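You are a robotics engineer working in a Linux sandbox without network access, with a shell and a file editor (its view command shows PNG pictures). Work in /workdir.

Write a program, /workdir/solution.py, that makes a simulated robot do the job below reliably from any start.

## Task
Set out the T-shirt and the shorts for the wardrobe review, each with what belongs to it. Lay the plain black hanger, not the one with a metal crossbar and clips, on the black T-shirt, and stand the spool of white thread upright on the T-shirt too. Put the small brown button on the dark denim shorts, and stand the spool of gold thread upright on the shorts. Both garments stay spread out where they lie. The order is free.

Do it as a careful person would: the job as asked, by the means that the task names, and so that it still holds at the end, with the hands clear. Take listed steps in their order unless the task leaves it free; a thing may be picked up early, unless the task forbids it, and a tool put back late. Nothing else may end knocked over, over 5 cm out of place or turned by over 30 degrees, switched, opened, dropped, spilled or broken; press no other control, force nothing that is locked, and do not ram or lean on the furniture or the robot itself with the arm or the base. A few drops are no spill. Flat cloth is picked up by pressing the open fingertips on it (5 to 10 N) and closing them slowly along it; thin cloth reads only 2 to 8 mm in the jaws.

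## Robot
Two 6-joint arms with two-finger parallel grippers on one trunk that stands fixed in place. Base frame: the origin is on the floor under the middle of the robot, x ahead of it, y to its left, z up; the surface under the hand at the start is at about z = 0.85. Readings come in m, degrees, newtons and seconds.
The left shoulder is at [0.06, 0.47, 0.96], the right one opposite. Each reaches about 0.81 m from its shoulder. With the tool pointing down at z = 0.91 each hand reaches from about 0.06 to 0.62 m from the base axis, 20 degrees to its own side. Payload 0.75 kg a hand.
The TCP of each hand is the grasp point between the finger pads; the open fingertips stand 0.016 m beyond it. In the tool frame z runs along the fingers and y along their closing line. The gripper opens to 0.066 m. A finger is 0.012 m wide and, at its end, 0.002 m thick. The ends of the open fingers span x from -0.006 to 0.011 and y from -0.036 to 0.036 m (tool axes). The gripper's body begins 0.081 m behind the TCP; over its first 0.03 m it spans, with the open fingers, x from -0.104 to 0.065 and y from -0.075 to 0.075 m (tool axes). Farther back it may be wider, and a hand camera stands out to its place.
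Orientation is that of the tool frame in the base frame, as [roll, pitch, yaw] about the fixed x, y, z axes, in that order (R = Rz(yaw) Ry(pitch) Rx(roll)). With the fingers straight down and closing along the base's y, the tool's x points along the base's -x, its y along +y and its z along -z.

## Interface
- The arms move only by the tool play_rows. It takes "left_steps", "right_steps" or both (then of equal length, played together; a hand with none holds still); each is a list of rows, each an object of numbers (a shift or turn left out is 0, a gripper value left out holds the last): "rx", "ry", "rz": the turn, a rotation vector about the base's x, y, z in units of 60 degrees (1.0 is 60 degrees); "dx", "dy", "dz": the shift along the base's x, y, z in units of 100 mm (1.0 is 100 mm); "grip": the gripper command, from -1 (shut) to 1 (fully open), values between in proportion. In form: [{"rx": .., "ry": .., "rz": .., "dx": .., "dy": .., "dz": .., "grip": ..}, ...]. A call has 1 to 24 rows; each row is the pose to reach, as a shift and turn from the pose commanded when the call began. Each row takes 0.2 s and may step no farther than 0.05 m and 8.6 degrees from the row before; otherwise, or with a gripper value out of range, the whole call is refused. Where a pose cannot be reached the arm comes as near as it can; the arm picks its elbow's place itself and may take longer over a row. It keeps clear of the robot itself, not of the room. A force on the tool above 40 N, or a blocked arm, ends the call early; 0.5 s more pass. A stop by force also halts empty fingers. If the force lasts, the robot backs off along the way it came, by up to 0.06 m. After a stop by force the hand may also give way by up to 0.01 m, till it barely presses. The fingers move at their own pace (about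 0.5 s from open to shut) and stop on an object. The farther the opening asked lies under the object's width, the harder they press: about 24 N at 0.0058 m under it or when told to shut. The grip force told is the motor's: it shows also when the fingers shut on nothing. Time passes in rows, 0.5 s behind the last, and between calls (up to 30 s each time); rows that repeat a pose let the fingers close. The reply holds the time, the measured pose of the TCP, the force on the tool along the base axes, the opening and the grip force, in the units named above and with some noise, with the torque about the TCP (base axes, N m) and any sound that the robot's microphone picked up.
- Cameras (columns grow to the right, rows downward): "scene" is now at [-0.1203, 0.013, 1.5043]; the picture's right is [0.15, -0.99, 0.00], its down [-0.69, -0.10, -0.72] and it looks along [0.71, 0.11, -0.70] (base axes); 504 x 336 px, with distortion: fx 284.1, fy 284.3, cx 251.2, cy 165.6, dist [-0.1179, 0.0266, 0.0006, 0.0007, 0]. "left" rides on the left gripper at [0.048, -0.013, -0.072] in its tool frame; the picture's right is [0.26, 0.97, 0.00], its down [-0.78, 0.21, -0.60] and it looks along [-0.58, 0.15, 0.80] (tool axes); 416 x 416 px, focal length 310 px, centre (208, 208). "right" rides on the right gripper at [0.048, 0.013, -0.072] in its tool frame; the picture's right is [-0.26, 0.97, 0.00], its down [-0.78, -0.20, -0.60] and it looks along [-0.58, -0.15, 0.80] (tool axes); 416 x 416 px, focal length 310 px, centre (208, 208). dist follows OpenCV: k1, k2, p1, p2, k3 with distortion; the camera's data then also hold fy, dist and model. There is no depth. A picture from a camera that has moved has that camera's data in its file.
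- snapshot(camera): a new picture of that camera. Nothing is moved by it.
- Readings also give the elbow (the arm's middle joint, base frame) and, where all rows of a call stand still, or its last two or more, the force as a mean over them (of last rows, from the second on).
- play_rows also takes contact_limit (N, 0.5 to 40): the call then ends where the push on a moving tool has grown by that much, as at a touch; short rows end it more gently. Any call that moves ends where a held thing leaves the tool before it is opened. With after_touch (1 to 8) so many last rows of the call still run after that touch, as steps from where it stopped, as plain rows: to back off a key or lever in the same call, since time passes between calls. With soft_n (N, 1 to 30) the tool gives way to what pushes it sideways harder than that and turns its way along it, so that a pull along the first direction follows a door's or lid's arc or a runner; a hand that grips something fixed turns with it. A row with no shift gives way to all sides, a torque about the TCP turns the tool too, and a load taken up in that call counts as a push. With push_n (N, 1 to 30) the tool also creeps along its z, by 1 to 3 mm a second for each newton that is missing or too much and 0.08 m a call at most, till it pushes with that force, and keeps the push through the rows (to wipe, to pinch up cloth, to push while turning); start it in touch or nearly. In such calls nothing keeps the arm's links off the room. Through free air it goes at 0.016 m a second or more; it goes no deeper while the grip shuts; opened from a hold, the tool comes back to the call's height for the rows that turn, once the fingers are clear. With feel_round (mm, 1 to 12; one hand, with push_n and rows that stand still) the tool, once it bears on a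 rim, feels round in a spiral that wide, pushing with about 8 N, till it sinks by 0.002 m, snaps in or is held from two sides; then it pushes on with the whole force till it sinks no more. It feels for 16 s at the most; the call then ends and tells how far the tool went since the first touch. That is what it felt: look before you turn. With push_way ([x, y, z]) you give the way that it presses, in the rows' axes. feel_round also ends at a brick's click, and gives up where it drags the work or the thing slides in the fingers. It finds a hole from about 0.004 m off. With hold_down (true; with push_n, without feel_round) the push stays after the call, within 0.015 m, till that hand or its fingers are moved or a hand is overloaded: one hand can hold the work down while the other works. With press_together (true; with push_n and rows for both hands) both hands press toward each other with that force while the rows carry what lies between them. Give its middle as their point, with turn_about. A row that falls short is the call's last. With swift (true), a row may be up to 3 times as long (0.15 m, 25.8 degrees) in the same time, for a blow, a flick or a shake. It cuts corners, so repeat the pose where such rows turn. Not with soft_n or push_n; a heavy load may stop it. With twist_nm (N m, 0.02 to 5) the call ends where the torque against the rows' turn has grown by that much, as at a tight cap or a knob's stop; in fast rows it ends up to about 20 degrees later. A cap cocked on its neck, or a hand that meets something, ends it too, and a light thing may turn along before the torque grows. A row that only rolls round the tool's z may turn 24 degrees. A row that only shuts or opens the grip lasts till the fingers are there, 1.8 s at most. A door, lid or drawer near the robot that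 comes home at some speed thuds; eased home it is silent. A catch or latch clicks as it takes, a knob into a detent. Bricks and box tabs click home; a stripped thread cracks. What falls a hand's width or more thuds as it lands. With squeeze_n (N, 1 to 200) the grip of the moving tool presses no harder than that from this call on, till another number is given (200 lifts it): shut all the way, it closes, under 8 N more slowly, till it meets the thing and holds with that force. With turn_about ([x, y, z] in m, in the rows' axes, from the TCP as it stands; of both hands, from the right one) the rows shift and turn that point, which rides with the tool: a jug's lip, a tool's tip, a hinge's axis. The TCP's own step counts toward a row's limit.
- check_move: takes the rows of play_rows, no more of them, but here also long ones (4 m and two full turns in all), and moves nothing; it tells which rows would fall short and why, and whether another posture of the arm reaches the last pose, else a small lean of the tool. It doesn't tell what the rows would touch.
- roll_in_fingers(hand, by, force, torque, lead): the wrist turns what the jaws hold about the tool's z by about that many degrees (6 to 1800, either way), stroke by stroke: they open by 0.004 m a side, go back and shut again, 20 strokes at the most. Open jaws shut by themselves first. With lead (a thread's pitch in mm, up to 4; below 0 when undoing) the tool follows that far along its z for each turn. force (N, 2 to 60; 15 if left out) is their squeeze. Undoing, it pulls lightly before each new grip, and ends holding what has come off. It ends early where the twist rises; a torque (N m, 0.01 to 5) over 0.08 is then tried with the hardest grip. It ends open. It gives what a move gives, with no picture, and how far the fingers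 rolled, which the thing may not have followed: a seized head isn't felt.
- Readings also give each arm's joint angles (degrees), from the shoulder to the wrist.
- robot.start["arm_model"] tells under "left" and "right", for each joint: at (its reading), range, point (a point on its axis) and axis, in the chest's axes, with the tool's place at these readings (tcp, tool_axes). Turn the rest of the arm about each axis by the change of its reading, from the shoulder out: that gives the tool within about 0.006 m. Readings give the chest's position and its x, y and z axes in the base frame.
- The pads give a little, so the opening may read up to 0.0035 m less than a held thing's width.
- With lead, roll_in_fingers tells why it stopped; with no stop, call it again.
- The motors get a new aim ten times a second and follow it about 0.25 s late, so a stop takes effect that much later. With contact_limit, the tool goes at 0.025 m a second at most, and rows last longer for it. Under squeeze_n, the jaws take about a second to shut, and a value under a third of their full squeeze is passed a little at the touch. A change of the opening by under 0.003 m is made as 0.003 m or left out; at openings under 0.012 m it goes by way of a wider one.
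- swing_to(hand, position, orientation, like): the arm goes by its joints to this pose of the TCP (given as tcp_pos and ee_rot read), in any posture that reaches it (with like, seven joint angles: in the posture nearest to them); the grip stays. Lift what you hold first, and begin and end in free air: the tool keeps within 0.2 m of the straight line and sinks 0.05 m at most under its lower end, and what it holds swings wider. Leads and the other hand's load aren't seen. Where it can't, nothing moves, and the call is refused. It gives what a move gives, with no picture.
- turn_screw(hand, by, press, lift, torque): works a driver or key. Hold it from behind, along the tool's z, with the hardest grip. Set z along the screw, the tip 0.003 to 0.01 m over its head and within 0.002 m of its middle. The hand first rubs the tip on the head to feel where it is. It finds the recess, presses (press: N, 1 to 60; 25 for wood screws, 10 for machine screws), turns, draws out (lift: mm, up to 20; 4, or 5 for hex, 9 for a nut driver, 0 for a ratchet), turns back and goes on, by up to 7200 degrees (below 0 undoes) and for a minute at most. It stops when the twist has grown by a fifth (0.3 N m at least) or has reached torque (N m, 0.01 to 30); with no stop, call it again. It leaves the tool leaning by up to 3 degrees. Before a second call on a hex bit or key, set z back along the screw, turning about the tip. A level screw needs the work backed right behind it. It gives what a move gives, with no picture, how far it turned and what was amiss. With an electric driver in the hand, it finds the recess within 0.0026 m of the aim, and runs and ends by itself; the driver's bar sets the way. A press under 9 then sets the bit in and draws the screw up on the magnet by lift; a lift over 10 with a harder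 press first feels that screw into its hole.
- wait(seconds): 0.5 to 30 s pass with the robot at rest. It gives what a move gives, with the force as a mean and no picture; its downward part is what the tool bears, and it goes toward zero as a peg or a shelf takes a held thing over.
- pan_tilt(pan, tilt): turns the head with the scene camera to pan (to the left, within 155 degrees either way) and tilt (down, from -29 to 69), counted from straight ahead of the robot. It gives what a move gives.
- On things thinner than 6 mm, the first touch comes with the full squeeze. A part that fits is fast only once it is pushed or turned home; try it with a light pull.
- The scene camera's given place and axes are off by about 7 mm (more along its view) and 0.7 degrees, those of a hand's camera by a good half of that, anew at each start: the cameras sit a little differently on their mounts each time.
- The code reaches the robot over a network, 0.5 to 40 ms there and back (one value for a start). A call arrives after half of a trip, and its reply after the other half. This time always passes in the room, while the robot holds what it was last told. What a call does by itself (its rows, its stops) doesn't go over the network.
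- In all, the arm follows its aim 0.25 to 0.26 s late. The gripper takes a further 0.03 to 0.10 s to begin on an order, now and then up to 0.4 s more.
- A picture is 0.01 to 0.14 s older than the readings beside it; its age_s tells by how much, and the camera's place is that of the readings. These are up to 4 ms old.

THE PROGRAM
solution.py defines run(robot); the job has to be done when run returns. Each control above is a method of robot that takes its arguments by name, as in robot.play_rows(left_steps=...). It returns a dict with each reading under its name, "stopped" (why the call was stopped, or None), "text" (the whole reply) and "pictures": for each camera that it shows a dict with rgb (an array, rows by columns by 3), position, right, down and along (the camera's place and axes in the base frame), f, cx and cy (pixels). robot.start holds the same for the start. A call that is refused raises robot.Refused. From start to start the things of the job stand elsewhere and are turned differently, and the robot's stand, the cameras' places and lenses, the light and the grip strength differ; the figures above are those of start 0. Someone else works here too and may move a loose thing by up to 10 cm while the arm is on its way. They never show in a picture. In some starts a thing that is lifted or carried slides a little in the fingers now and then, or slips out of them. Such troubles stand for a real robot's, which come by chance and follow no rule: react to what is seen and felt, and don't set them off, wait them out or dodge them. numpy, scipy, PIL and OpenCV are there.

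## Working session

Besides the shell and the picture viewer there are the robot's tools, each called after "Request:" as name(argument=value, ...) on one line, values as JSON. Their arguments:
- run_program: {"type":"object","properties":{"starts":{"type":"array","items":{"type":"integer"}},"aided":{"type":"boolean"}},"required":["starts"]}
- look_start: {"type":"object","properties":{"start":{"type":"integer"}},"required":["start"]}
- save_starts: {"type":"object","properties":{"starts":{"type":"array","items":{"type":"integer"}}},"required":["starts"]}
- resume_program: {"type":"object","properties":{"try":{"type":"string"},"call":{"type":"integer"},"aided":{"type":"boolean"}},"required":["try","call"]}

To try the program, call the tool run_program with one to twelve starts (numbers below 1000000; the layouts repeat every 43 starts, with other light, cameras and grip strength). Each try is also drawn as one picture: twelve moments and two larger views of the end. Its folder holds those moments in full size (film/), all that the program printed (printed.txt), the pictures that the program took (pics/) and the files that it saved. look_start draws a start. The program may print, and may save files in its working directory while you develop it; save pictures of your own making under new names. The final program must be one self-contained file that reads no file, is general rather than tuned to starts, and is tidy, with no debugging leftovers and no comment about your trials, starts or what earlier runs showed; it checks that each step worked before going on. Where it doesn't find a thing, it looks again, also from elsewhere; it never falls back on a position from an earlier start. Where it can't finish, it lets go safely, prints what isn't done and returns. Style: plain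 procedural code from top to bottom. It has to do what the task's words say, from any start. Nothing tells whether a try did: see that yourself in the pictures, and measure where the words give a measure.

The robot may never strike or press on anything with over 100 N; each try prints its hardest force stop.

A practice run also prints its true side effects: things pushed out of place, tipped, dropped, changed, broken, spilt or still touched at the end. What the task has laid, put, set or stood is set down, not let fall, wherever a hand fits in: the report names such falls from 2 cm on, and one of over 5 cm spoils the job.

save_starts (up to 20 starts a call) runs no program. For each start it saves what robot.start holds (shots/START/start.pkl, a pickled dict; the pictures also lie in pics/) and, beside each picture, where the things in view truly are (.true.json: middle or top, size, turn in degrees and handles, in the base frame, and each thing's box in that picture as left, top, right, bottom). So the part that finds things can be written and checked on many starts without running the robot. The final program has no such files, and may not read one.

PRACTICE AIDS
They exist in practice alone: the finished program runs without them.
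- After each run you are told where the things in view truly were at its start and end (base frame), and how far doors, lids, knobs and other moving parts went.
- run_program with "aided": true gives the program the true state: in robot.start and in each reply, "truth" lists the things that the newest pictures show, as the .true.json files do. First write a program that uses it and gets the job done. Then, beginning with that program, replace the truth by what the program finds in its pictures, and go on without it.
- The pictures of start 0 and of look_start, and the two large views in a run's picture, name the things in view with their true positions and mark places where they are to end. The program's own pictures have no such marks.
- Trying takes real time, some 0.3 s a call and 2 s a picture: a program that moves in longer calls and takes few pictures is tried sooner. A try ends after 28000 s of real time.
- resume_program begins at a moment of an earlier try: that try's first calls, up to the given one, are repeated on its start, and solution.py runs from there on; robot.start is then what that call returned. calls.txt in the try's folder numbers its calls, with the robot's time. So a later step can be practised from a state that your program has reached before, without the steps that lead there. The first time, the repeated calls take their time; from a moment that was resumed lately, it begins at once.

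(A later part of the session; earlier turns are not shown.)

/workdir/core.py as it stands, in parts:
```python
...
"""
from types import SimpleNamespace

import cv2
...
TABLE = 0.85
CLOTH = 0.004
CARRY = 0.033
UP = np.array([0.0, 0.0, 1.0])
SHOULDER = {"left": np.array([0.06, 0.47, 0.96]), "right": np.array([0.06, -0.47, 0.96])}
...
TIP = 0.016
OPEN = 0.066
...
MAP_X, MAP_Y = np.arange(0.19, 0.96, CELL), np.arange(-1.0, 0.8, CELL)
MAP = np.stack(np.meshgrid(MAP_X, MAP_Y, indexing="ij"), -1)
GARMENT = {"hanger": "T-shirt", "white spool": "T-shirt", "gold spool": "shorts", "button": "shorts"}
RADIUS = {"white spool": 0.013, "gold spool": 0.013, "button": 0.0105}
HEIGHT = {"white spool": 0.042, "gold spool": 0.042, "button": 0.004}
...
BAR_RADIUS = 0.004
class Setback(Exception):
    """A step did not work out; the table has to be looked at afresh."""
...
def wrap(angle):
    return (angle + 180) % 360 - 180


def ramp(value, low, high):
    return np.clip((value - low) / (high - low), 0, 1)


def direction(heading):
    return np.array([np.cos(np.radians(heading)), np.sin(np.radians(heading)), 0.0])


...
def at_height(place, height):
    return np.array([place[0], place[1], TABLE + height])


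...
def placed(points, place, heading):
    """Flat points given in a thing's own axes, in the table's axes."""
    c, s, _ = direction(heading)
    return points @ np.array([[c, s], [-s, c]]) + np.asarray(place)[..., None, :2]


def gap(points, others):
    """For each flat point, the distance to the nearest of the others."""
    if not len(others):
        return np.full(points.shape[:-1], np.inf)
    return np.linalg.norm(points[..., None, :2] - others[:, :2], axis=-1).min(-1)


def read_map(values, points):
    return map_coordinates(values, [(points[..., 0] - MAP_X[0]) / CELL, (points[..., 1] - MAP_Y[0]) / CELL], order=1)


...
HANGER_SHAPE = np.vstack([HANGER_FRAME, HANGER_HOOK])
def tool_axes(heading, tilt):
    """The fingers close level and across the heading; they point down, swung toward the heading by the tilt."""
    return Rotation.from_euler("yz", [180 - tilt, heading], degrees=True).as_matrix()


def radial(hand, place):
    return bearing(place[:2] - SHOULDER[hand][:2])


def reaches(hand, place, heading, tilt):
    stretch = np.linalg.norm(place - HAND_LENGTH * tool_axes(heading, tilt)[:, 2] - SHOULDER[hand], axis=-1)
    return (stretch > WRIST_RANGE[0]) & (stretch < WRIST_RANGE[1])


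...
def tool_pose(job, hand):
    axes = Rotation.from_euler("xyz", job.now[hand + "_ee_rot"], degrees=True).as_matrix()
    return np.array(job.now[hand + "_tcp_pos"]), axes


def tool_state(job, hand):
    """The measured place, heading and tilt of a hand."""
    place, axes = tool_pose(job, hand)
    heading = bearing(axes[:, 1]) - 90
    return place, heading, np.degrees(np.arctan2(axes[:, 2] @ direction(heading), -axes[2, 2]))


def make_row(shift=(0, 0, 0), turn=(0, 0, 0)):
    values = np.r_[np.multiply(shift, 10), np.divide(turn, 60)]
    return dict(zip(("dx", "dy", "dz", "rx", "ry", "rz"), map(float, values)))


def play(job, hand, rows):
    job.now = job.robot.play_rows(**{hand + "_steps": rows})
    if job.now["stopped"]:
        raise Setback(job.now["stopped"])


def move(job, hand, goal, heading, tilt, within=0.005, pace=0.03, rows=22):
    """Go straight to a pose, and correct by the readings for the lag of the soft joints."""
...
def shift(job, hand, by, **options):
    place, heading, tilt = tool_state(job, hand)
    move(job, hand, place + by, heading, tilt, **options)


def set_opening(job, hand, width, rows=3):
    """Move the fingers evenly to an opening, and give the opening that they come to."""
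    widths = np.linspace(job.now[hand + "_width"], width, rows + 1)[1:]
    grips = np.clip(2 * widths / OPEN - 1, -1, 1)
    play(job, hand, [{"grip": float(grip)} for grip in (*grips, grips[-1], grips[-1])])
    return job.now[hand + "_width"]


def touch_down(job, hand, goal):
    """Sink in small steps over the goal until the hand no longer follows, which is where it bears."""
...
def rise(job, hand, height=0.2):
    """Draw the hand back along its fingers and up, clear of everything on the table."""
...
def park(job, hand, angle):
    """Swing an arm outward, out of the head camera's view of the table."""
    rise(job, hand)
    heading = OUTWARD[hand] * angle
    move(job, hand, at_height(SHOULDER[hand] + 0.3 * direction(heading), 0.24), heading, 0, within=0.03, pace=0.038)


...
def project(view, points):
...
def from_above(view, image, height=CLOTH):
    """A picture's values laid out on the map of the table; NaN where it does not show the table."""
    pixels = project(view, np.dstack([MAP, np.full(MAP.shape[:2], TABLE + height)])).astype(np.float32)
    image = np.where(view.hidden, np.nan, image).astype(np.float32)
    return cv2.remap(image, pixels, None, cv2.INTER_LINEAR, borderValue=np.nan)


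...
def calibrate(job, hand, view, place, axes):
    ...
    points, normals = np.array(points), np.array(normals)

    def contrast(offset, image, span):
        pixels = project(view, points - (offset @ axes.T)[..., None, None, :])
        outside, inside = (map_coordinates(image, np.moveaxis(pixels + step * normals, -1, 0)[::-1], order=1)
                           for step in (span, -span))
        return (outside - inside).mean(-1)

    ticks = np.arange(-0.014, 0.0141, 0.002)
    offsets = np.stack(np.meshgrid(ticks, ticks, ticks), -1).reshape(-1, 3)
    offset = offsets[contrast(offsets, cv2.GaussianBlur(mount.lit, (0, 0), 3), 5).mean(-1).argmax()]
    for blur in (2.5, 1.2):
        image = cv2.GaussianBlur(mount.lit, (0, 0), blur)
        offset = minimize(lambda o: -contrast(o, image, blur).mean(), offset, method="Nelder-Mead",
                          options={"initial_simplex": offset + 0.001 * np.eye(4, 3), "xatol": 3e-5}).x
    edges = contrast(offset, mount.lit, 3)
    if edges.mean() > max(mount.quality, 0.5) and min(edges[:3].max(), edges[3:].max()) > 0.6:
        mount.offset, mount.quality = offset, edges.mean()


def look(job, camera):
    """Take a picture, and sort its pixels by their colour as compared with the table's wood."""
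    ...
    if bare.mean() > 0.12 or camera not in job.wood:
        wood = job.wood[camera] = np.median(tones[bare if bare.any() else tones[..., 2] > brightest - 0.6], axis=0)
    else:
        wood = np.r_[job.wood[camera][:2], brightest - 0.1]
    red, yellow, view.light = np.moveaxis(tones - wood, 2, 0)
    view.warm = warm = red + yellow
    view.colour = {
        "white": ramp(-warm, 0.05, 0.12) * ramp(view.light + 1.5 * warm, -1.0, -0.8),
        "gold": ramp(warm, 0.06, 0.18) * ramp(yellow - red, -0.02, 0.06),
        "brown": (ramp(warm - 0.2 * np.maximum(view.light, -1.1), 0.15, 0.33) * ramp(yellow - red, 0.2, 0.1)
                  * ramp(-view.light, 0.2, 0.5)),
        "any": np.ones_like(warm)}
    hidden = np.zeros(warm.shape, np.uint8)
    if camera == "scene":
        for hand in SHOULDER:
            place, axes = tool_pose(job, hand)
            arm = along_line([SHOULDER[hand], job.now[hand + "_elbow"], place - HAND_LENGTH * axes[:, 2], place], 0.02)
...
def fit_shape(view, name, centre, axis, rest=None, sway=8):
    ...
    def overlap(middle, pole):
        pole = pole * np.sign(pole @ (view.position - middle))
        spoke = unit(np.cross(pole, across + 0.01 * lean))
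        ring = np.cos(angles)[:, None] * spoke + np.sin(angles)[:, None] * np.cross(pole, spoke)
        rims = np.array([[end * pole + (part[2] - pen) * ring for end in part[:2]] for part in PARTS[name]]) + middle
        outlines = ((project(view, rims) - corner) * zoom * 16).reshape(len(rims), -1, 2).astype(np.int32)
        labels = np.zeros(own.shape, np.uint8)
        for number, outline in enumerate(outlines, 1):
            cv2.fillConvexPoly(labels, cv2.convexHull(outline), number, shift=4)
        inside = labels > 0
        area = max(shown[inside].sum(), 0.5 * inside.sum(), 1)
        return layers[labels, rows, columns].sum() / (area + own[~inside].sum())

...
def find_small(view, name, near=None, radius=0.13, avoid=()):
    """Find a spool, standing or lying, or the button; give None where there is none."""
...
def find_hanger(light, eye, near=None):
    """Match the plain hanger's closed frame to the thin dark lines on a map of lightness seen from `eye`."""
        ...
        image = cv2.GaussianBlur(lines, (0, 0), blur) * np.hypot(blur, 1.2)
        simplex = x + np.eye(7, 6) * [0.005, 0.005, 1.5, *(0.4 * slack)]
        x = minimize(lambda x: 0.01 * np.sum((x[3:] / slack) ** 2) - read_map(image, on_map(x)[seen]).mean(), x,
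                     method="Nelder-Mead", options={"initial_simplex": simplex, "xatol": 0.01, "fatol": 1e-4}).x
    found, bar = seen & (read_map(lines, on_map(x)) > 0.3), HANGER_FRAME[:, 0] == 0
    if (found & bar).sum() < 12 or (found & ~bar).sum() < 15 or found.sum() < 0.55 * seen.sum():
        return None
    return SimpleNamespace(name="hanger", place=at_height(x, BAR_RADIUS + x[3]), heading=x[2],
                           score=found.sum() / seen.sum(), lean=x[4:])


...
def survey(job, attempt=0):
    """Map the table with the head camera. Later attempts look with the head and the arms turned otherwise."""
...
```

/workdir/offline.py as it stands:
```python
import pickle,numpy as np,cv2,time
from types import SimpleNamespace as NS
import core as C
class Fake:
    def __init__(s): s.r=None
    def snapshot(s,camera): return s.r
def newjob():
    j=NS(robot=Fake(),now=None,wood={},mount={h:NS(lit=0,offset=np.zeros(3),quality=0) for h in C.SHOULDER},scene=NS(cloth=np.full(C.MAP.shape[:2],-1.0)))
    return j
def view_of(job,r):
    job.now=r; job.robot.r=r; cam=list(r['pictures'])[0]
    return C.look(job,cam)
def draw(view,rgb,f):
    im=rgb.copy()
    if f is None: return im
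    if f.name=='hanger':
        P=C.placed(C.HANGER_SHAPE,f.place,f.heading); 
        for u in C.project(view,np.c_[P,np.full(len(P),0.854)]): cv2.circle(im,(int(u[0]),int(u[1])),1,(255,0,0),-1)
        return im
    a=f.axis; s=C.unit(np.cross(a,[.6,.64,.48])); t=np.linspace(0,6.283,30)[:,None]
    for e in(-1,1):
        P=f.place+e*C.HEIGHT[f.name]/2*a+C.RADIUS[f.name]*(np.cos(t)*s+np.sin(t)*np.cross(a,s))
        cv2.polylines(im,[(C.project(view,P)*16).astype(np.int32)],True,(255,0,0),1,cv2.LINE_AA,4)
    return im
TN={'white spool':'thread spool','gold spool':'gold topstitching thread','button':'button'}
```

```bash
cd /workdir && python3 - <<'E'
import re
s=open('core.py').read()
s=s.replace('''"gold": ramp(warm, 0.06, 0.18) * ramp(yellow - red, -0.02, 0.06),''','''"gold": ramp(warm, 0.06, 0.18) * ramp(yellow - red, -0.06, 0.02),''')
s=s.replace('''        return layers[labels, rows, columns].sum() / (area + own[~inside].sum())''','''        around = (cv2.dilate(labels, np.ones((25, 25), np.uint8)) > 0) & ~inside
        return layers[labels, rows, columns].sum() / (area + own[around].sum())''')
s=s.replace('''    ticks = np.arange(-0.014, 0.0141, 0.002)
    offsets = np.stack(np.meshgrid(ticks, ticks, ticks), -1).reshape(-1, 3)
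''','''    ticks = np.arange(-0.012, 0.0121, 0.002)
    offsets = np.stack(np.meshgrid(ticks, ticks, 1.8 * ticks), -1).reshape(-1, 3) @ view.axes @ axes
''')
open('core.py','w').write(s)
E
python3 t1.py 2>&1 | cut -c1-150; python3 - <<'E'
import json,glob,numpy as np,pickle
for s in range(20):
    T={}
    for f in glob.glob(f'/workdir/shots/{s}/pics/*.true.json'):
        for t in json.load(open(f))['things']: T[t['name']]=np.array(t['centre'])
    w=T.get('thread spool')
    print(s, T['T-shirt hanger'][:2], w is not None and (w[:2], round(np.hypot(w[0]-.06,w[1]+.47),3), round(np.hypot(w[0]-.06,w[1]-.47),3)), T.get('gold topstitching thread',[0,0])[:2], T.get('button',[0,0])[:2])
m=pickle.load(open('/workdir/shots/0/start.pkl','rb'))['arm_model']['right']
print([j['range'] for j in (m['joints'] if isinstance(m,dict) and 'joints' in m else m)])
E
```

```text
1 {'shorts': array([0.629, 0.364]), 'T-shirt': array([ 0.525, -0.438])} [0.348 0.007 0.854] -0.9 0.99 0.5
    gold  (array([-2., 17.,  0.]), np.float64(0.81), np.True_) 0.6    white (array([-18.,  14.,  -0.]), np.float64(0.82), np.True_) 0.6    butto (arra
    gold [-0.9  1.5  1.8] 1.0 (([ 3.2, -6.9,  4.3]), ([-0.1 ,  0.01,  0.99]), (0.85)) 0.5
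    gold [-0.9  1.5  1.8] 1.0 (([ 2.5, -4.4,  1.5]), ([0.  , 0.03, 1.  ]), (0.91)) 0.2
    button [-0.9  1.5  1.8] 1.0 (([-0.6, -6.1, -1.8]), ([ 0.01, -0.01,  1.  ]), (0.95)) 0.1
    button [-0.9  1.5  1.8] 1.0 (([ 1.8, -4.6, -3.1]), ([ 0.03, -0.01,  1.  ]), (0.95)) 0.1
    hanger [0. 0. 0.] 0 (([ 0.3619, -0.0324,  0.8524]), (2.9), (1.0), ([-0.01, -0.03])) 0.2
    hanger [-9.7 -0.8 10.3] 0.85 (([ 0.3647, -0.0359,  0.8549]), (3.2), (0.99), ([-0.02, -0.02])) 0.2
    white [-9.8 -0.8 10.5] 0.99 (([-1.9, -7.5, -7.4]), ([-0.  ,  0.03,  1.  ]), (0.96)) 0.2
    white [-9.8 -0.8 10.5] 0.99 (([ 1.5, -4.7, -5.4]), ([0.01, 0.05, 1.  ]), (0.97)) 0.2
2 {'shorts': array([0.636, 0.245]), 'T-shirt': array([ 0.55 , -0.571])} [ 0.358 -0.114  0.854] 0.0 1.0 0.5
    gold  (array([-1., -3.,  0.]), np.float64(0.76), np.True_) 0.6    white (array([ 1., -5.,  0.]), np.float64(0.78), np.True_) 0.5    butto (array([
    gold [0. 0. 0.] 0 (([10. ,  4.1,  2.4]), ([-0.13, -0.03,  0.99]), (0.88)) 0.2
    gold [-1.3  0.  -0.7] 0.88 (([6.4, 0.2, 1.3]), ([-0.05, -0.04,  1.  ]), (0.9)) 0.2
    button [-1.4 -0.1 -0.5] 1.0 (([12.1, -2.6, -2.6]), ([0.02, 0.01, 1.  ]), (0.95)) 0.2
    button [-1.4 -0.1 -0.5] 1.0 (([ 7.9, -4.9, -2.7]), ([ 0.02, -0.02,  1.  ]), (0.95)) 0.2
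    hanger [-9.9 -4.3  3.4] 0.69 (([ 0.3586, -0.0923,  0.8547]), (-1.8), (1.0), ([-0.02,  0.02])) 0.1
    hanger [-10.   -4.3   3.6] 0.95 (([ 0.3613, -0.0796,  0.8519]), (-2.9), (1.0), ([-0.03,  0.  ])) 0.2
    white [-10.   -4.3   3.6] 0.95 (([ 4.2, -0.3,  6.6]), ([-0.01, -0.05,  1.  ]), (0.95)) 0.1
    white [-10.   -4.3   3.6] 0.95 (([ 3.5, -1.6,  5.4]), ([ 0.  , -0.05,  1.  ]), (0.96)) 0.1
4 {'shorts': array([0.636, 0.258]), 'T-shirt': array([ 0.551, -0.552])} [ 0.361 -0.101  0.854] 0.4 1.0 0.4
    gold  (array([ 2.,  8., -0.]), np.float64(0.78), np.True_) 0.6    white (array([-1., 10.,  0.]), np.float64(0.82), np.True_) 0.5    butto (array([
    gold [-6.   1.6  5.7] 0.59 (([ 3.9, -2.6,  2.9]), ([-0.08,  0.03,  1.  ]), (0.89)) 0.2
    gold [-6.1  1.6  5.6] 0.95 (([ 4. , -3.3,  0.1]), ([-0.08,  0.02,  1.  ]), (0.9)) 0.2
    button [-6.1  1.6  5.6] 0.95 (([ 2.5, -4.4, -2. ]), ([ 0.02, -0.  ,  1.  ]), (0.95)) 0.1
    button [-6.1  1.6  5.6] 0.95 (([ 1.9, -4.8, -1.7]), ([ 0.04, -0.01,  1.  ]), (0.95)) 0.1
    hanger [0. 0. 0.] 0 (([ 0.3597, -0.1222,  0.8479]), (2.6), (1.0), ([-0.03, -0.06])) 0.2
    hanger [-4.2  0.9 -0.2] 0.87 (([ 0.3624, -0.1277,  0.8524]), (3.1), (0.99), ([-0.03, -0.02])) 0.2
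    white [-4.2  1.  -0. ] 0.99 (([-2.8, -6.9, -2.7]), ([-0.01,  0.03,  1.  ]), (0.96)) 0.2
    white [-4.2  1.  -0. ] 0.99 (([ 0.4, -4.3, -2.1]), ([-0.03,  0.03,  1.  ]), (0.97)) 0.2
7 {'shorts': array([0.656, 0.348]), 'T-shirt': array([ 0.546, -0.468])} [ 0.366 -0.01   0.854] -1.2 1.0 0.5
    gold  (array([15.,  5.,  0.]), np.float64(0.8), np.True_) 0.6    white (array([ 8., -6.,  0.]), np.float64(0.79), np.True_) 0.5    butto (array([1
    gold [-5.1  0.2  5.5] 1.0 (([4.4, 0.7, 2.8]), ([-0.18,  0.02,  0.98]), (0.86)) 0.4
    gold [-5.1  0.2  5.5] 1.0 (([ 60.5, -29.7,  -1. ]), ([ 0.  , -0.01,  1.  ]), (0.9)) 0.3
    button [-5.1  0.2  5.5] 1.0 (([ 1.5,  0.1, -2.3]), ([0., 0., 1.]), (0.94)) 0.1
    button [-5.1  0.2  5.5] 1.0 (([ 2.6,  0.1, -2.4]), ([ 0.04, -0.01,  1.  ]), (0.95)) 0.1
    hanger [0. 0. 0.] 0 (([ 0.3694, -0.0201,  0.8494]), (2.0), (1.0), ([-0.02, -0.04])) 0.2
    hanger [-1.6  4.4  3.9] 0.86 (([ 0.366 , -0.0329,  0.8539]), (2.3), (0.99), ([-0.01, -0.02])) 0.2
    white [-1.6  4.4  4. ] 1.0 (([ 2.4, -7.1, -7.2]), ([-0.  ,  0.03,  1.  ]), (0.95)) 0.2
    white [-1.6  4.4  4. ] 1.0 (([ 4.7, -5.4, -5. ]), ([-0.03,  0.02,  1.  ]), (0.96)) 0.1
8 {'shorts': array([0.678, 0.345]), 'T-shirt': array([ 0.571, -0.49 ])} [ 0.382 -0.019  0.854] -1.1 1.0 0.4
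    gold  (array([27., -1.,  0.]), np.float64(0.76), np.True_) 0.6    white (array([ 33., -13.,  -0.]), np.float64(0.79), np.True_) 0.5    butto (arra
    gold [-8.4 -4.2  4.8] 0.84 (([-10.3, -18.1,   4.8]), ([-0.11,  0.09,  0.99]), (0.89)) 0.2
    gold [-8.6 -4.2  5. ] 1.0 (([ -6.5, -10.3,   1.5]), ([-0.  ,  0.05,  1.  ]), (0.89)) 0.2
    button [-8.6 -4.2  5. ] 1.0 (([ -3.3, -18.3,   0. ]), ([ 0.01, -0.01,  1.  ]), (0.95)) 0.1
    button [-8.6 -4.2  5. ] 1.0 (([ -1.1, -10.2,  -1.4]), ([ 0.01, -0.01,  1.  ]), (0.96)) 0.1
    hanger [ 11.4   0.1 -23. ] 0.66 (([ 0.3697, -0.0234,  0.8576]), (-2.6), (1.0), ([ 0.01, -0.01])) 0.1
    hanger [ 0.9  3.8 -0.9] 0.91 (([ 0.3629, -0.0183,  0.8512]), (-2.6), (1.0), ([-0.02, -0.02])) 0.1
    white [ 0.7  3.8 -0.9] 1.0 (([-2.6,  2.7, -2.5]), ([ 0.  , -0.01,  1.  ]), (0.95)) 0.1
    white [ 0.7  3.8 -0.9] 1.0 (([-0.6,  3.9, -2.1]), ([ 0.03, -0.01,  1.  ]), (0.92)) 0.1
11 {'shorts': array([0.643, 0.238]), 'T-shirt': array([ 0.551, -0.586])} [ 0.358 -0.121  0.854] -0.1 1.0 0.4
    gold  (array([ 3., -6.,  0.]), np.float64(0.75), np.True_) 0.6    white (array([  5., -16.,   0.]), np.float64(0.77), np.True_) 0.5    butto (arra
    gold [-9.9  1.6  3.8] 0.99 (([ 3.3, -7.2,  2.9]), ([-0.09,  0.02,  1.  ]), (0.88)) 0.2
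    gold [-9.9  1.6  3.8] 0.99 (([ 3.5, -4. ,  1.2]), ([-0.06,  0.01,  1.  ]), (0.89)) 0.1
    button [-9.9  1.6  3.8] 0.99 (([-2. , -7.1, -0.3]), ([0.  , 0.01, 1.  ]), (0.96)) 0.1
    button [-9.9  1.6  3.8] 0.99 (([-0.2, -5.2, -1.3]), ([ 0.03, -0.02,  1.  ]), (0.95)) 0.1
    hanger [  4.3  -5.4 -23.9] 0.75 (([ 0.3666, -0.1156,  0.861 ]), (1.4), (0.98), ([0.02, 0.01])) 0.1
    hanger [-4.8 -0.7 -3. ] 0.96 (([ 0.3624, -0.103 ,  0.85  ]), (0.7), (0.99), ([-0.04, -0.01])) 0.1
    white [-4.8 -0.7 -3. ] 0.96 (([ 1. , -0.4,  1.6]), ([-0.  ,  0.01,  1.  ]), (0.96)) 0.1
    white [-4.8 -0.7 -3. ] 0.96 (([ 1.8, -0.4,  0.9]), ([-0.02,  0.  ,  1.  ]), (0.97)) 0.1
0 [ 0.466 -0.01 ] (array([ 0.661, -0.1  ]), np.float64(0.706), np.float64(0.828)) [0.414 0.403] [0.398 0.468]
1 [ 0.466 -0.01 ] (array([ 0.658, -0.055]), np.float64(0.728), np.float64(0.796)) [0.259 0.459] [0.418 0.287]
2 [ 0.466 -0.11 ] (array([ 0.705, -0.122]), np.float64(0.733), np.float64(0.875)) [0.397 0.337] [0.302 0.232]
3 [ 0.466 -0.06 ] (array([ 0.702, -0.116]), np.float64(0.733), np.float64(0.869)) [0.378 0.396] [0.298 0.391]
4 [ 0.466 -0.11 ] (array([ 0.652, -0.125]), np.float64(0.685), np.float64(0.839)) [0.363 0.221] [0.25  0.144]
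5 [ 0.466 -0.01 ] (array([0.641, 0.046]), np.float64(0.777), np.float64(0.719)) [0.441 0.348] [0.296 0.465]
6 [ 0.466 -0.11 ] (array([ 0.643, -0.168]), np.float64(0.657), np.float64(0.864)) [0.328 0.236] [0.352 0.14 ]
7 [ 0.466 -0.01 ] (array([ 0.654, -0.051]), np.float64(0.727), np.float64(0.79)) [0.244 0.399] [0.364 0.449]
8 [ 0.466 -0.01 ] (array([0.635, 0.058]), np.float64(0.781), np.float64(0.707)) [0.28  0.323] [0.409 0.386]
9 [ 0.466 -0.01 ] (array([0.629, 0.037]), np.float64(0.762), np.float64(0.715)) [0.431 0.429] [0.409 0.382]
10 [ 0.466 -0.11 ] (array([ 0.727, -0.099]), np.float64(0.763), np.float64(0.877)) [0.314 0.43 ] [0.319 0.286]
11 [ 0.466 -0.11 ] (array([ 0.64 , -0.148]), np.float64(0.663), np.float64(0.848)) [0.325 0.413] [0.293 0.255]
12 [0.466 0.04 ] (array([0.621, 0.005]), np.float64(0.735), np.float64(0.729)) [0.242 0.541] [0.277 0.268]
13 [ 0.466 -0.11 ] (array([ 0.648, -0.107]), np.float64(0.691), np.float64(0.824)) [0.424 0.431] [0.373 0.234]
14 [ 0.466 -0.06 ] (array([ 0.643, -0.139]), np.float64(0.67), np.float64(0.843)) [0.415 0.258] [0.267 0.188]
15 [ 0.466 -0.11 ] (array([ 0.714, -0.214]), np.float64(0.702), np.float64(0.946)) [0.285 0.393] [0.383 0.287]
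16 [ 0.466 -0.11 ] (array([ 0.696, -0.09 ]), np.float64(0.741), np.float64(0.847)) [0.413 0.265] [0.267 0.154]
17 [ 0.466 -0.11 ] (array([ 0.634, -0.165]), np.float64(0.65), np.float64(0.856)) [0.406 0.45 ] [0.299 0.326]
18 [ 0.466 -0.11 ] (array([ 0.673, -0.178]), np.float64(0.679), np.float64(0.892)) [0.306 0.236] [0.254 0.323]
19 [ 0.466 -0.11 ] (array([ 0.622, -0.08 ]), np.float64(0.684), np.float64(0.786)) [0.386 0.341] [0.273 0.2  ]Traceback (most recent call last):
  File "<stdin>", line 9, in <module>
TypeError: string indices must be integers, not 'str'
```

```bash
cd /workdir && python3 - <<'E'
import pickle
m=pickle.load(open('/workdir/shots/0/start.pkl','rb'))['arm_model']['right']
print(m)
E
cat mont.py
```

```text
{'at': [62.23, 28.26, 0.0, 52.95, 0.01, 99.48, 62.15], 'range': [[-175.0, 175.0], [-104.0, 70.0], [0.0, 0.0], [2.0, 178.0], [-175.0, 175.0], [-105.0, 126.0], [-175.0, 175.0]], 'point': [[0.06, -0.47, -0.0481], [0.06, -0.47, 0.0], [0.06, -0.47, 0.0], [0.1506, -0.2979, 0.2361], [0.2427, -0.123, 0.2666], [0.2887, -0.0356, 0.2819], [0.2881, -0.0367, 0.1772]], 'axis': [[0.0, 0.0, 1.0], [-0.8849, 0.4659, 0.0], [0.0, 0.0, 0.0], [-0.8849, 0.4659, 0.0], [0.4604, 0.8745, 0.1529], [-0.8849, 0.4658, 0.0001], [-0.0057, -0.0105, -0.9999]], 'slides': [False, False, False, False, False, False, False], 'tcp': [0.2877, -0.0377, 0.0822], 'tool_axes': [[-1.0, -0.0006, 0.0049], [-0.0007, 0.9999, -0.0105], [-0.0049, -0.0105, -0.9999]]}
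import sys,cv2,numpy as np,os
def mont(files,out,cols=3,scale=1.0):
    ims=[cv2.imread(f) for f in files]
    ims=[cv2.resize(i,None,fx=scale,fy=scale,interpolation=cv2.INTER_CUBIC if scale>1 else cv2.INTER_AREA) for i in ims]
    H=max(i.shape[0] for i in ims);W=max(i.shape[1] for i in ims)
    rows=(len(ims)+cols-1)//cols
    m=np.zeros((rows*H,cols*W,3),np.uint8)
    for k,(i,f) in enumerate(zip(ims,files)):
        cv2.putText(i,os.path.basename(f)[:-4],(3,14),0,0.5,(0,0,255),1)
        m[k//cols*H:k//cols*H+i.shape[0],k%cols*W:k%cols*W+i.shape[1]]=i
    cv2.imwrite(out,m)
if __name__=="__main__":
    mont(sys.argv[4:],sys.argv[1],int(sys.argv[2]),float(sys.argv[3]))
```

```bash
cd /workdir && python3 - <<'E'
s=open('core.py').read()
s=s.replace('''    offset = offsets[contrast(offsets, cv2.GaussianBlur(mount.lit, (0, 0), 3), 5).mean(-1).argmax()]
''','''    scores = contrast(offsets, cv2.GaussianBlur(mount.lit, (0, 0), 3), 5).mean(-1) - 150 * (offsets ** 2).sum(-1)
    offset = offsets[scores.argmax()]
''')
s=s.replace('''score=found.sum() / seen.sum(), lean=x[4:])''','''score=found.sum() / seen.sum())''')
s+='''

# ---------------------------------------------------------------- planning

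def outline(thing):
    """Flat points that cover a thing where it lies."""
    if thing.name == "hanger":
        return placed(HANGER_SHAPE, thing.place, thing.heading)
    return thing.place[None, :2]


def obstacles(job, name, tall=False):
    """Flat points that cover the other things, or only those of them that a carried thing would not pass over."""
    others = [thing for thing in job.things.values() if thing.name != name and (not tall or "spool" in thing.name)]
    return np.vstack([np.empty((0, 2))] + [outline(thing) for thing in others])


def hand_outline(tilt):
    """Flat points under the low parts of a hand, x along its heading."""
    behind = np.linspace(0, 0.14 * ramp(tilt, 15, 45), 5)
    return np.array([(-back, side * (0.03 + 0.25 * back)) for back in behind for side in (-1, 0, 1)])


def lowest_tilt(hand, place, heading):
    """The least tilt at which a hand reaches a place with a little to spare, or None."""
    beyond = place + 0.004 * direction(radial(hand, place))
    return next((tilt for tilt in range(0, 63, 2) if reaches(hand, beyond, heading, tilt)), None)


def grip_point(thing):
    """Where the TCP goes: on the upper half of a standing spool, else so that the fingertips are at the table."""
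    return thing.place + UP * (0.009 if "spool" in thing.name and thing.upright else TIP - HEIGHT[thing.name] / 2)


def choose_grip(job, hand, thing, view):
    """The heading and tilt at which the hand reaches a small thing with its fingers clear of cloth and other things."""
    options = []
    for swing in range(-80, 81, 20):
        heading = radial(hand, thing.place) + swing
        tilt = lowest_tilt(hand, grip_point(thing), heading)
        if tilt is None:
            continue
        crowding = ramp(-gap(placed(hand_outline(tilt), thing.place, heading), obstacles(job, thing.name)), -0.03, 0)
        cost = abs(swing) / 100 + tilt / 10 + 3 * crowding.max()
        if thing.name == "button":
            tips = placed(np.array([(x, y) for x in (-0.008, 0.008) for y in (-0.026, -0.018, 0.018, 0.026)]),
                          thing.place, heading)
            pixels = project(view, np.c_[tips, np.full(len(tips), thing.place[2])])
            cost += 6 * np.mean(map_coordinates(view.light, pixels.T[::-1], order=1) < -0.8)
        options.append((cost, heading, tilt))
    if not options:
        raise Setback(f"the {thing.name} is out of reach")
    return min(options)[1:]


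def choose_spot(job, hand, name, merit, heading, tilt):
    """The place with the most merit among those that the hand reaches as it is and that other things leave free."""
    spots = MAP[::3, ::3].reshape(-1, 2)
    spots = spots[reaches(hand, np.c_[spots, np.full(len(spots), TABLE + CARRY + 0.03)], heading, tilt)]
    spots = spots[np.argsort(-read_map(merit, spots))[:800]]
    others = obstacles(job, name)
    room = gap(placed(hand_outline(tilt), spots, heading), others[::2]).min(-1)
    score = read_map(merit, spots) + 2 * np.minimum(room, 0.06)
    return spots[score.argmax()]


def garment_merit(job, name):
    """How good each place is for a small thing: well inside its garment, and better near the middle."""
    garment = job.scene.garments[GARMENT[name]]
    return np.minimum(garment.inside, 0.09) - 0.15 * np.linalg.norm(MAP - garment.middle, axis=-1)


def choose_hanger_pose(job, hand, shape, heading, tilt):
    """The hand's place and heading at which the hanger lies wholly on the T-shirt, about its middle."""
    shirt = job.scene.garments["T-shirt"]
    shape, others = shape[::3], obstacles(job, "hanger")
    ticks = np.arange(-0.08, 0.081, 0.01)
    shifts = np.stack(np.meshgrid(ticks, ticks), -1).reshape(-1, 2)
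    options = []
    for turned in radial(hand, shirt.middle) + np.arange(-90, 91, 5):
        spots = shirt.middle + shifts - placed(shape, (0, 0), turned).mean(0)
        points = placed(shape, spots, turned)
        score = (np.minimum(read_map(shirt.inside, points).min(-1), 0.07) - 0.15 * np.linalg.norm(shifts, axis=-1)
                 + np.minimum(gap(points, others).min(-1), 0.06) - abs(wrap(turned - heading)) / 20000
                 + reaches(hand, np.c_[spots, np.full(len(spots), TABLE + TIP + CARRY)], turned, tilt))
        options.append((score.max(), turned, spots[score.argmax()]))
    _, turned, spot = max(options, key=lambda option: option[0])
    return spot, turned


def plan_way(job, hand, name, shape, goal, heading, tilt):
    """Poses (x, y, heading) from here to the goal by way of one corner, which keep the shape off the spools."""
    start, heading0, _ = tool_state(job, hand)
    ends = np.array([[*start[:2], heading0], [*goal[:2], heading0 + wrap(heading - heading0)]])
    others, ticks = obstacles(job, name, tall=True), np.arange(-0.18, 0.181, 0.03)
    options = []
    for dx, dy, share in product(ticks, ticks, (0, -0.25, 0.25, -0.5, 0.5)):
        corner = ends.mean(0) + [dx, dy, share * (ends[1, 2] - ends[0, 2])]
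        poses = np.vstack([np.linspace(ends[0], corner, 10), np.linspace(corner, ends[1], 10)])
        swept = np.array([placed(shape[::3], pose, pose[2]) for pose in poses])
        room = np.minimum(gap(swept, others), swept[..., 0] - MAP_X[0] + 0.06).min(-1)
        length = np.linalg.norm(np.diff(poses, axis=0) * [1, 1, 0.002], axis=-1).sum()
        cost = length + 3 * np.sum(ramp(-room, -0.07, 0) ** 2)
        cost += 10 * (not reaches(hand, at_height(corner, start[2] - TABLE), corner[2], tilt))
        options.append((cost, corner))
    corners = [ends[0], min(options, key=lambda option: option[0])[1], ends[1]]
    return np.vstack([np.linspace(a, b, 2 + int(np.linalg.norm((b - a) * [1, 1, 0.003]) / 0.09))[1:]
                      for a, b in zip(corners, corners[1:])])


# ---------------------------------------------------------------- handling

def sight(job, hand, thing, heading, tilt, distance):
    """Aim the hand camera at a small thing from a distance along the fingers, and measure the thing anew."""
    move(job, hand, thing.place - tool_axes(heading, tilt) @ [-0.19 * distance, 0, distance], heading, tilt, 0.008)
    return measure(job, hand, thing)


def measure(job, hand, thing, radius=0.13):
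    view = look(job, hand)
    avoid = [other.place for other in job.things.values() if "spool" in other.name and other.name != thing.name]
    found = find_small(view, thing.name, thing.place, radius, avoid)
    trace("  seen", thing.name, found and (found.place.round(4), found.axis.round(2), round(found.score, 2)),
          job.mount[hand].offset.round(4), round(job.mount[hand].quality, 2))
    if not found:
        raise Setback(f"the {thing.name} is not where it was")
    job.things[thing.name] = found
    return found, view


def close_on(job, hand, name, width):
    """Shut the fingers, and check by the opening that they hold something of this width."""
    opening = set_opening(job, hand, 0, rows=6)
    trace("  closed", name, opening, tool_pose(job, hand)[0])
    if not width - 0.0055 < opening < width + 0.004:
        raise Setback(f"the {name} is not in the fingers")


def carry(job, hand, name, shape, goal, heading):
    """Lift what the hand holds just clear of the table, and take it over the goal."""
    start, heading0, tilt = tool_state(job, hand)
    level, held = start[2] + CARRY - TABLE, job.now[hand + "_width"]
    move(job, hand, at_height(start, level), heading0, tilt, within=0.006, pace=0.015)
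    for pose in plan_way(job, hand, name, shape, goal, heading, tilt):
        move(job, hand, at_height(pose, level), pose[2], tilt, within=0.012, pace=0.022)
        trace("    leg", tool_pose(job, hand)[0], job.now[hand + "_width"], job.now[hand + "_joint angles"])
        if job.now[hand + "_width"] < held - 0.004:
            raise Setback(f"the {name} has slipped out")


def set_down(job, hand, goal, heading, tilt):
    """Lower what the hand holds until it bears, ease off and open the fingers a little."""
    move(job, hand, goal + 0.012 * UP, heading, tilt, within=0.004, pace=0.01)
    touch_down(job, hand, goal)
    trace("  down", tool_pose(job, hand)[0], goal)
    play(job, hand, [make_row([0, 0, 0.002])] * 2)
    set_opening(job, hand, job.now[hand + "_width"] + 0.016, rows=6)


def pick_small(job, hand, name):
    """Close in on a standing spool or the button, looking again at each stage, and grip it."""
    thing = job.things[name]
    heading = radial(hand, thing.place)
    set_opening(job, hand, OPEN, rows=1)
    tilt = lowest_tilt(hand, grip_point(thing), heading)
    thing, view = sight(job, hand, thing, heading, min(40, 40 if tilt is None else tilt), 0.13)
    heading, tilt = choose_grip(job, hand, thing, view)
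    for distance in (0.05, 0.0):
        before = thing.place
        if distance:
            thing, view = sight(job, hand, thing, heading, tilt, distance)
        else:
            hover = 0.01 * (name == "button")
            move(job, hand, grip_point(thing) + hover * UP, heading, tilt, within=0.003, pace=0.015)
            thing, view = measure(job, hand, thing)
        if np.linalg.norm(thing.place - before) > (0.035 if distance else 0.012):
            raise Setback(f"the {name} has moved")
    move(job, hand, grip_point(thing) + hover * UP, heading, tilt, within=0.002, pace=0.015)
    if name == "button":
        set_opening(job, hand, 0.036)
        touch_down(job, hand, grip_point(thing))
    close_on(job, hand, name, 2 * RADIUS[name])


def put_small(job, hand, name, merit):
    """Take the spool or button that the hand holds to the best place, set it down and look at it."""
    start, heading, tilt = tool_state(job, hand)
    spot = choose_spot(job, hand, name, merit, heading, tilt)
    trace("  spot", spot, round(heading), round(tilt))
    carry(job, hand, name, hand_outline(tilt), spot, heading)
    held, _ = measure(job, hand, SimpleNamespace(name=name, place=job.things[name].place + tool_pose(job, hand)[0] - start), 0.04)
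    set_down(job, hand, at_height(spot, start[2] - TABLE + CLOTH), heading, tilt)
    place, axes = tool_pose(job, hand)
    move(job, hand, place - 0.05 * axes[:, 2], heading, tilt, within=0.008, pace=0.012)
    set_opening(job, hand, OPEN, rows=1)
    thing, view = measure(job, hand, SimpleNamespace(name=name, place=at_height(spot, HEIGHT[name] / 2 + CLOTH)))
    rise(job, hand)


def set_out_small(job, name):
    hand = "right" if GARMENT[name] == "T-shirt" else "left"
    other = "left" if hand == "right" else "right"
    place = job.things[name].place
    far, far_other = (np.linalg.norm((place - SHOULDER[side])[:2]) for side in (hand, other))
    if far > (0.745 if "spool" in name else 0.66) and far_other < far:
        pick_small(job, other, name)
        middle = np.array([0.4, 0.0])
        put_small(job, other, name, np.minimum(-job.scene.cloth, 0.06) - 0.3 * np.linalg.norm(MAP - middle, axis=-1))
        park(job, other, 45)
    pick_small(job, hand, name)
    put_small(job, hand, name, garment_merit(job, name))


def hanger_grip(hand, hanger):
    """The point of the bottom bar, near its middle, and the heading and tilt at which the hand grips it."""
    heading = min((hanger.heading + 90, hanger.heading - 90), key=lambda h: abs(wrap(h - radial(hand, hanger.place))))
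    options = []
    for aside in np.arange(0, 0.121, 0.01):
        place = hanger.place - aside * direction(heading) + (TIP - BAR_RADIUS) * UP
        tilt = lowest_tilt(hand, place + CARRY * UP, heading)
        if tilt is not None and tilt <= 40:
            options.append((tilt + 2e4 * aside ** 2, place, tilt))
    if not options:
        raise Setback("the hanger is out of reach")
    _, place, tilt = min(options, key=lambda option: option[0])
    return place, heading, tilt


def sight_hanger(job, hand, distance):
    """Look at the hanger from a little back along its bar, so that the neck is in view too, and measure it anew."""
    hanger = job.things["hanger"]
    place, heading, tilt = hanger_grip(hand, hanger)
    back = direction(heading) * (0.06 if distance > 0.1 else 0.0)
    move(job, hand, place - back - distance * tool_axes(heading, tilt)[:, 2], heading, tilt, within=0.008)
    view = look(job, hand)
    found = find_hanger(from_above(view, view.light), view.position, hanger)
    trace("  seen hanger", found and (found.place.round(4), round(found.heading, 1), round(found.score, 2)),
          job.mount[hand].offset.round(4), round(job.mount[hand].quality, 2))
    if not found:
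        raise Setback("the hanger is not where it was")
    job.things["hanger"] = found
    return np.linalg.norm(found.place - hanger.place)


def lay_hanger(job, hand="right"):
    set_opening(job, hand, OPEN, rows=1)
    sight_hanger(job, hand, 0.17)
    for _ in range(3):
        if sight_hanger(job, hand, 0.05) < 0.035:
            break
    hanger = job.things["hanger"]
    place, heading, tilt = hanger_grip(hand, hanger)
    set_opening(job, hand, 0.04)
    move(job, hand, place + 0.012 * UP, heading, tilt, within=0.003, pace=0.015)
    touch_down(job, hand, place)
    close_on(job, hand, "hanger", 2 * BAR_RADIUS)
    start, heading, tilt = tool_state(job, hand)
    shape = placed(outline(hanger) - start[:2], (0, 0), -heading)
    spot, turned = choose_hanger_pose(job, hand, shape, heading, tilt)
    trace("  spot", spot, round(turned), round(tilt))
    carry(job, hand, "hanger", shape, spot, turned)
    look(job, hand)
    look(job, "scene")
    set_down(job, hand, at_height(spot, start[2] - TABLE + CLOTH), turned, tilt)
    hanger.place = at_height(placed(placed((hanger.place - start)[None, :2], (0, 0), -heading), spot, turned)[0], 0.008)
    hanger.heading += turned - heading
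    look(job, hand)
    shift(job, hand, 0.05 * UP)
    set_opening(job, hand, OPEN, rows=1)
    look(job, hand)
    rise(job, hand)
    look(job, hand)


def run(robot):
    job = SimpleNamespace(robot=robot, now=robot.start, wood={}, scene=None, things={},
                          pans=[("left", 20), ("right", -22)],
                          mount={hand: SimpleNamespace(lit=0, offset=np.zeros(3), quality=0) for hand in SHOULDER})
    survey(job)
    job.things = dict(job.scene.things)
    for name in GARMENT:
        trace(name, job.things[name].place.round(3))
        try:
            lay_hanger(job) if name == "hanger" else set_out_small(job, name)
        except Setback as reason:
            print("Setback:", reason)
            for hand in SHOULDER:
                look(job, hand)
                set_opening(job, hand, OPEN)
                rise(job, hand)
        if name == "white spool":
            park(job, "right", 70)
    survey(job)
    trace({k: v and (v.place.round(3), round(v.score, 2)) for k, v in job.scene.things.items()})
'''
s=s.replace("from types import SimpleNamespace\n","from itertools import product\nfrom types import SimpleNamespace\n")
open('core.py','w').write(s)
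E
cat > devtail.py <<'E'


# ---------------------------------------------------------------- development logger
import pickle as _pickle, traceback as _tb
_LOG, _TXT = [], []


def trace(*a):
    t = " ".join(map(str, a)).replace("array", "").replace("np.float64", "")
    _TXT.append(f"[{len(_LOG)}] " + t)


def print(*a, _p=print):
    trace("PRINT", *a)
    _p(*a)


class _Logger:
    def __init__(self, robot):
        self._r, self.start, self.Refused = robot, robot.start, robot.Refused
        _LOG.append(("start", {}, robot.start))

    def __getattr__(self, name):
        def call(**kw):
            r = getattr(self._r, name)(**kw)
            _LOG.append((name, kw, r))
            return r
        return call


_run = run


def run(robot):
    try:
        _run(_Logger(robot))
    except Exception:
        print(_tb.format_exc()[-600:])
    finally:
        _pickle.dump(_LOG, open("log.pkl", "wb"))
        open("trace.txt", "w").write("\n".join(_TXT) + "\n")
E
cat > build.sh <<'E'
#!/bin/bash
cd /workdir && cat core.py devtail.py > solution.py && python3 -c "import solution"
E
chmod +x build.sh && ./build.sh
```

```text
(no output)
```

Request:
run_program(starts=[0])

```text
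start 0: the program ran to its end; ended at 234 s after 189 calls; force stops 0; side effects: denim shorts was pushed out of place; picture: runs/006_start0/film.png
truly, at the start (base frame, m): T-shirt hanger middle [0.466, -0.01, 0.854], turned -90.0 degrees; black T-shirt middle [0.548, -0.47, 0.852], its own corners (two of the hem, then the upper outer ends) [[0.26, -0.235, 0.852], [0.26, -0.705, 0.852], [0.728, -0.78, 0.851], [0.728, -0.161, 0.851]], the middle of its top edge [0.812, -0.47, 0.852], 100% lying open; thread spool middle [0.661, -0.1, 0.871], turned -115.0 degrees; button middle [0.398, 0.468, 0.852], turned -8.0 degrees; denim shorts middle [0.649, 0.35, 0.853], its own corners (two of the hem, then the upper outer ends) [[0.463, 0.613, 0.852], [0.463, 0.087, 0.852], [0.837, 0.151, 0.855], [0.837, 0.548, 0.859]], the middle of its top edge [0.837, 0.35, 0.852], 100% lying open; gold topstitching thread middle [0.414, 0.403, 0.871], turned -113.0 degrees
truly, at the end (base frame, m): T-shirt hanger middle [0.505, -0.509, 0.858], turned -140.0 degrees; black T-shirt middle [0.536, -0.457, 0.852], its own corners (two of the hem, then the upper outer ends) [[0.26, -0.233, 0.852], [0.248, -0.681, 0.852], [0.708, -0.765, 0.851], [0.718, -0.156, 0.851]], the middle of its top edge [0.798, -0.459, 0.852], 100% lying open; thread spool middle [0.396, -0.356, 0.873], turned -125.0 degrees; button middle [0.583, 0.248, 0.852], turned -7.0 degrees; denim shorts middle [0.656, 0.477, 0.864], its own corners (two of the hem, then the upper outer ends) [[0.471, 0.618, 0.852], [0.47, 0.39, 0.852], [0.699, 0.282, 0.852], [0.847, 0.605, 0.855]], the middle of its top edge [0.845, 0.408, 0.852], 58% lying open; gold topstitching thread middle [0.615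, 0.419, 0.871], turned -126.0 degrees
```

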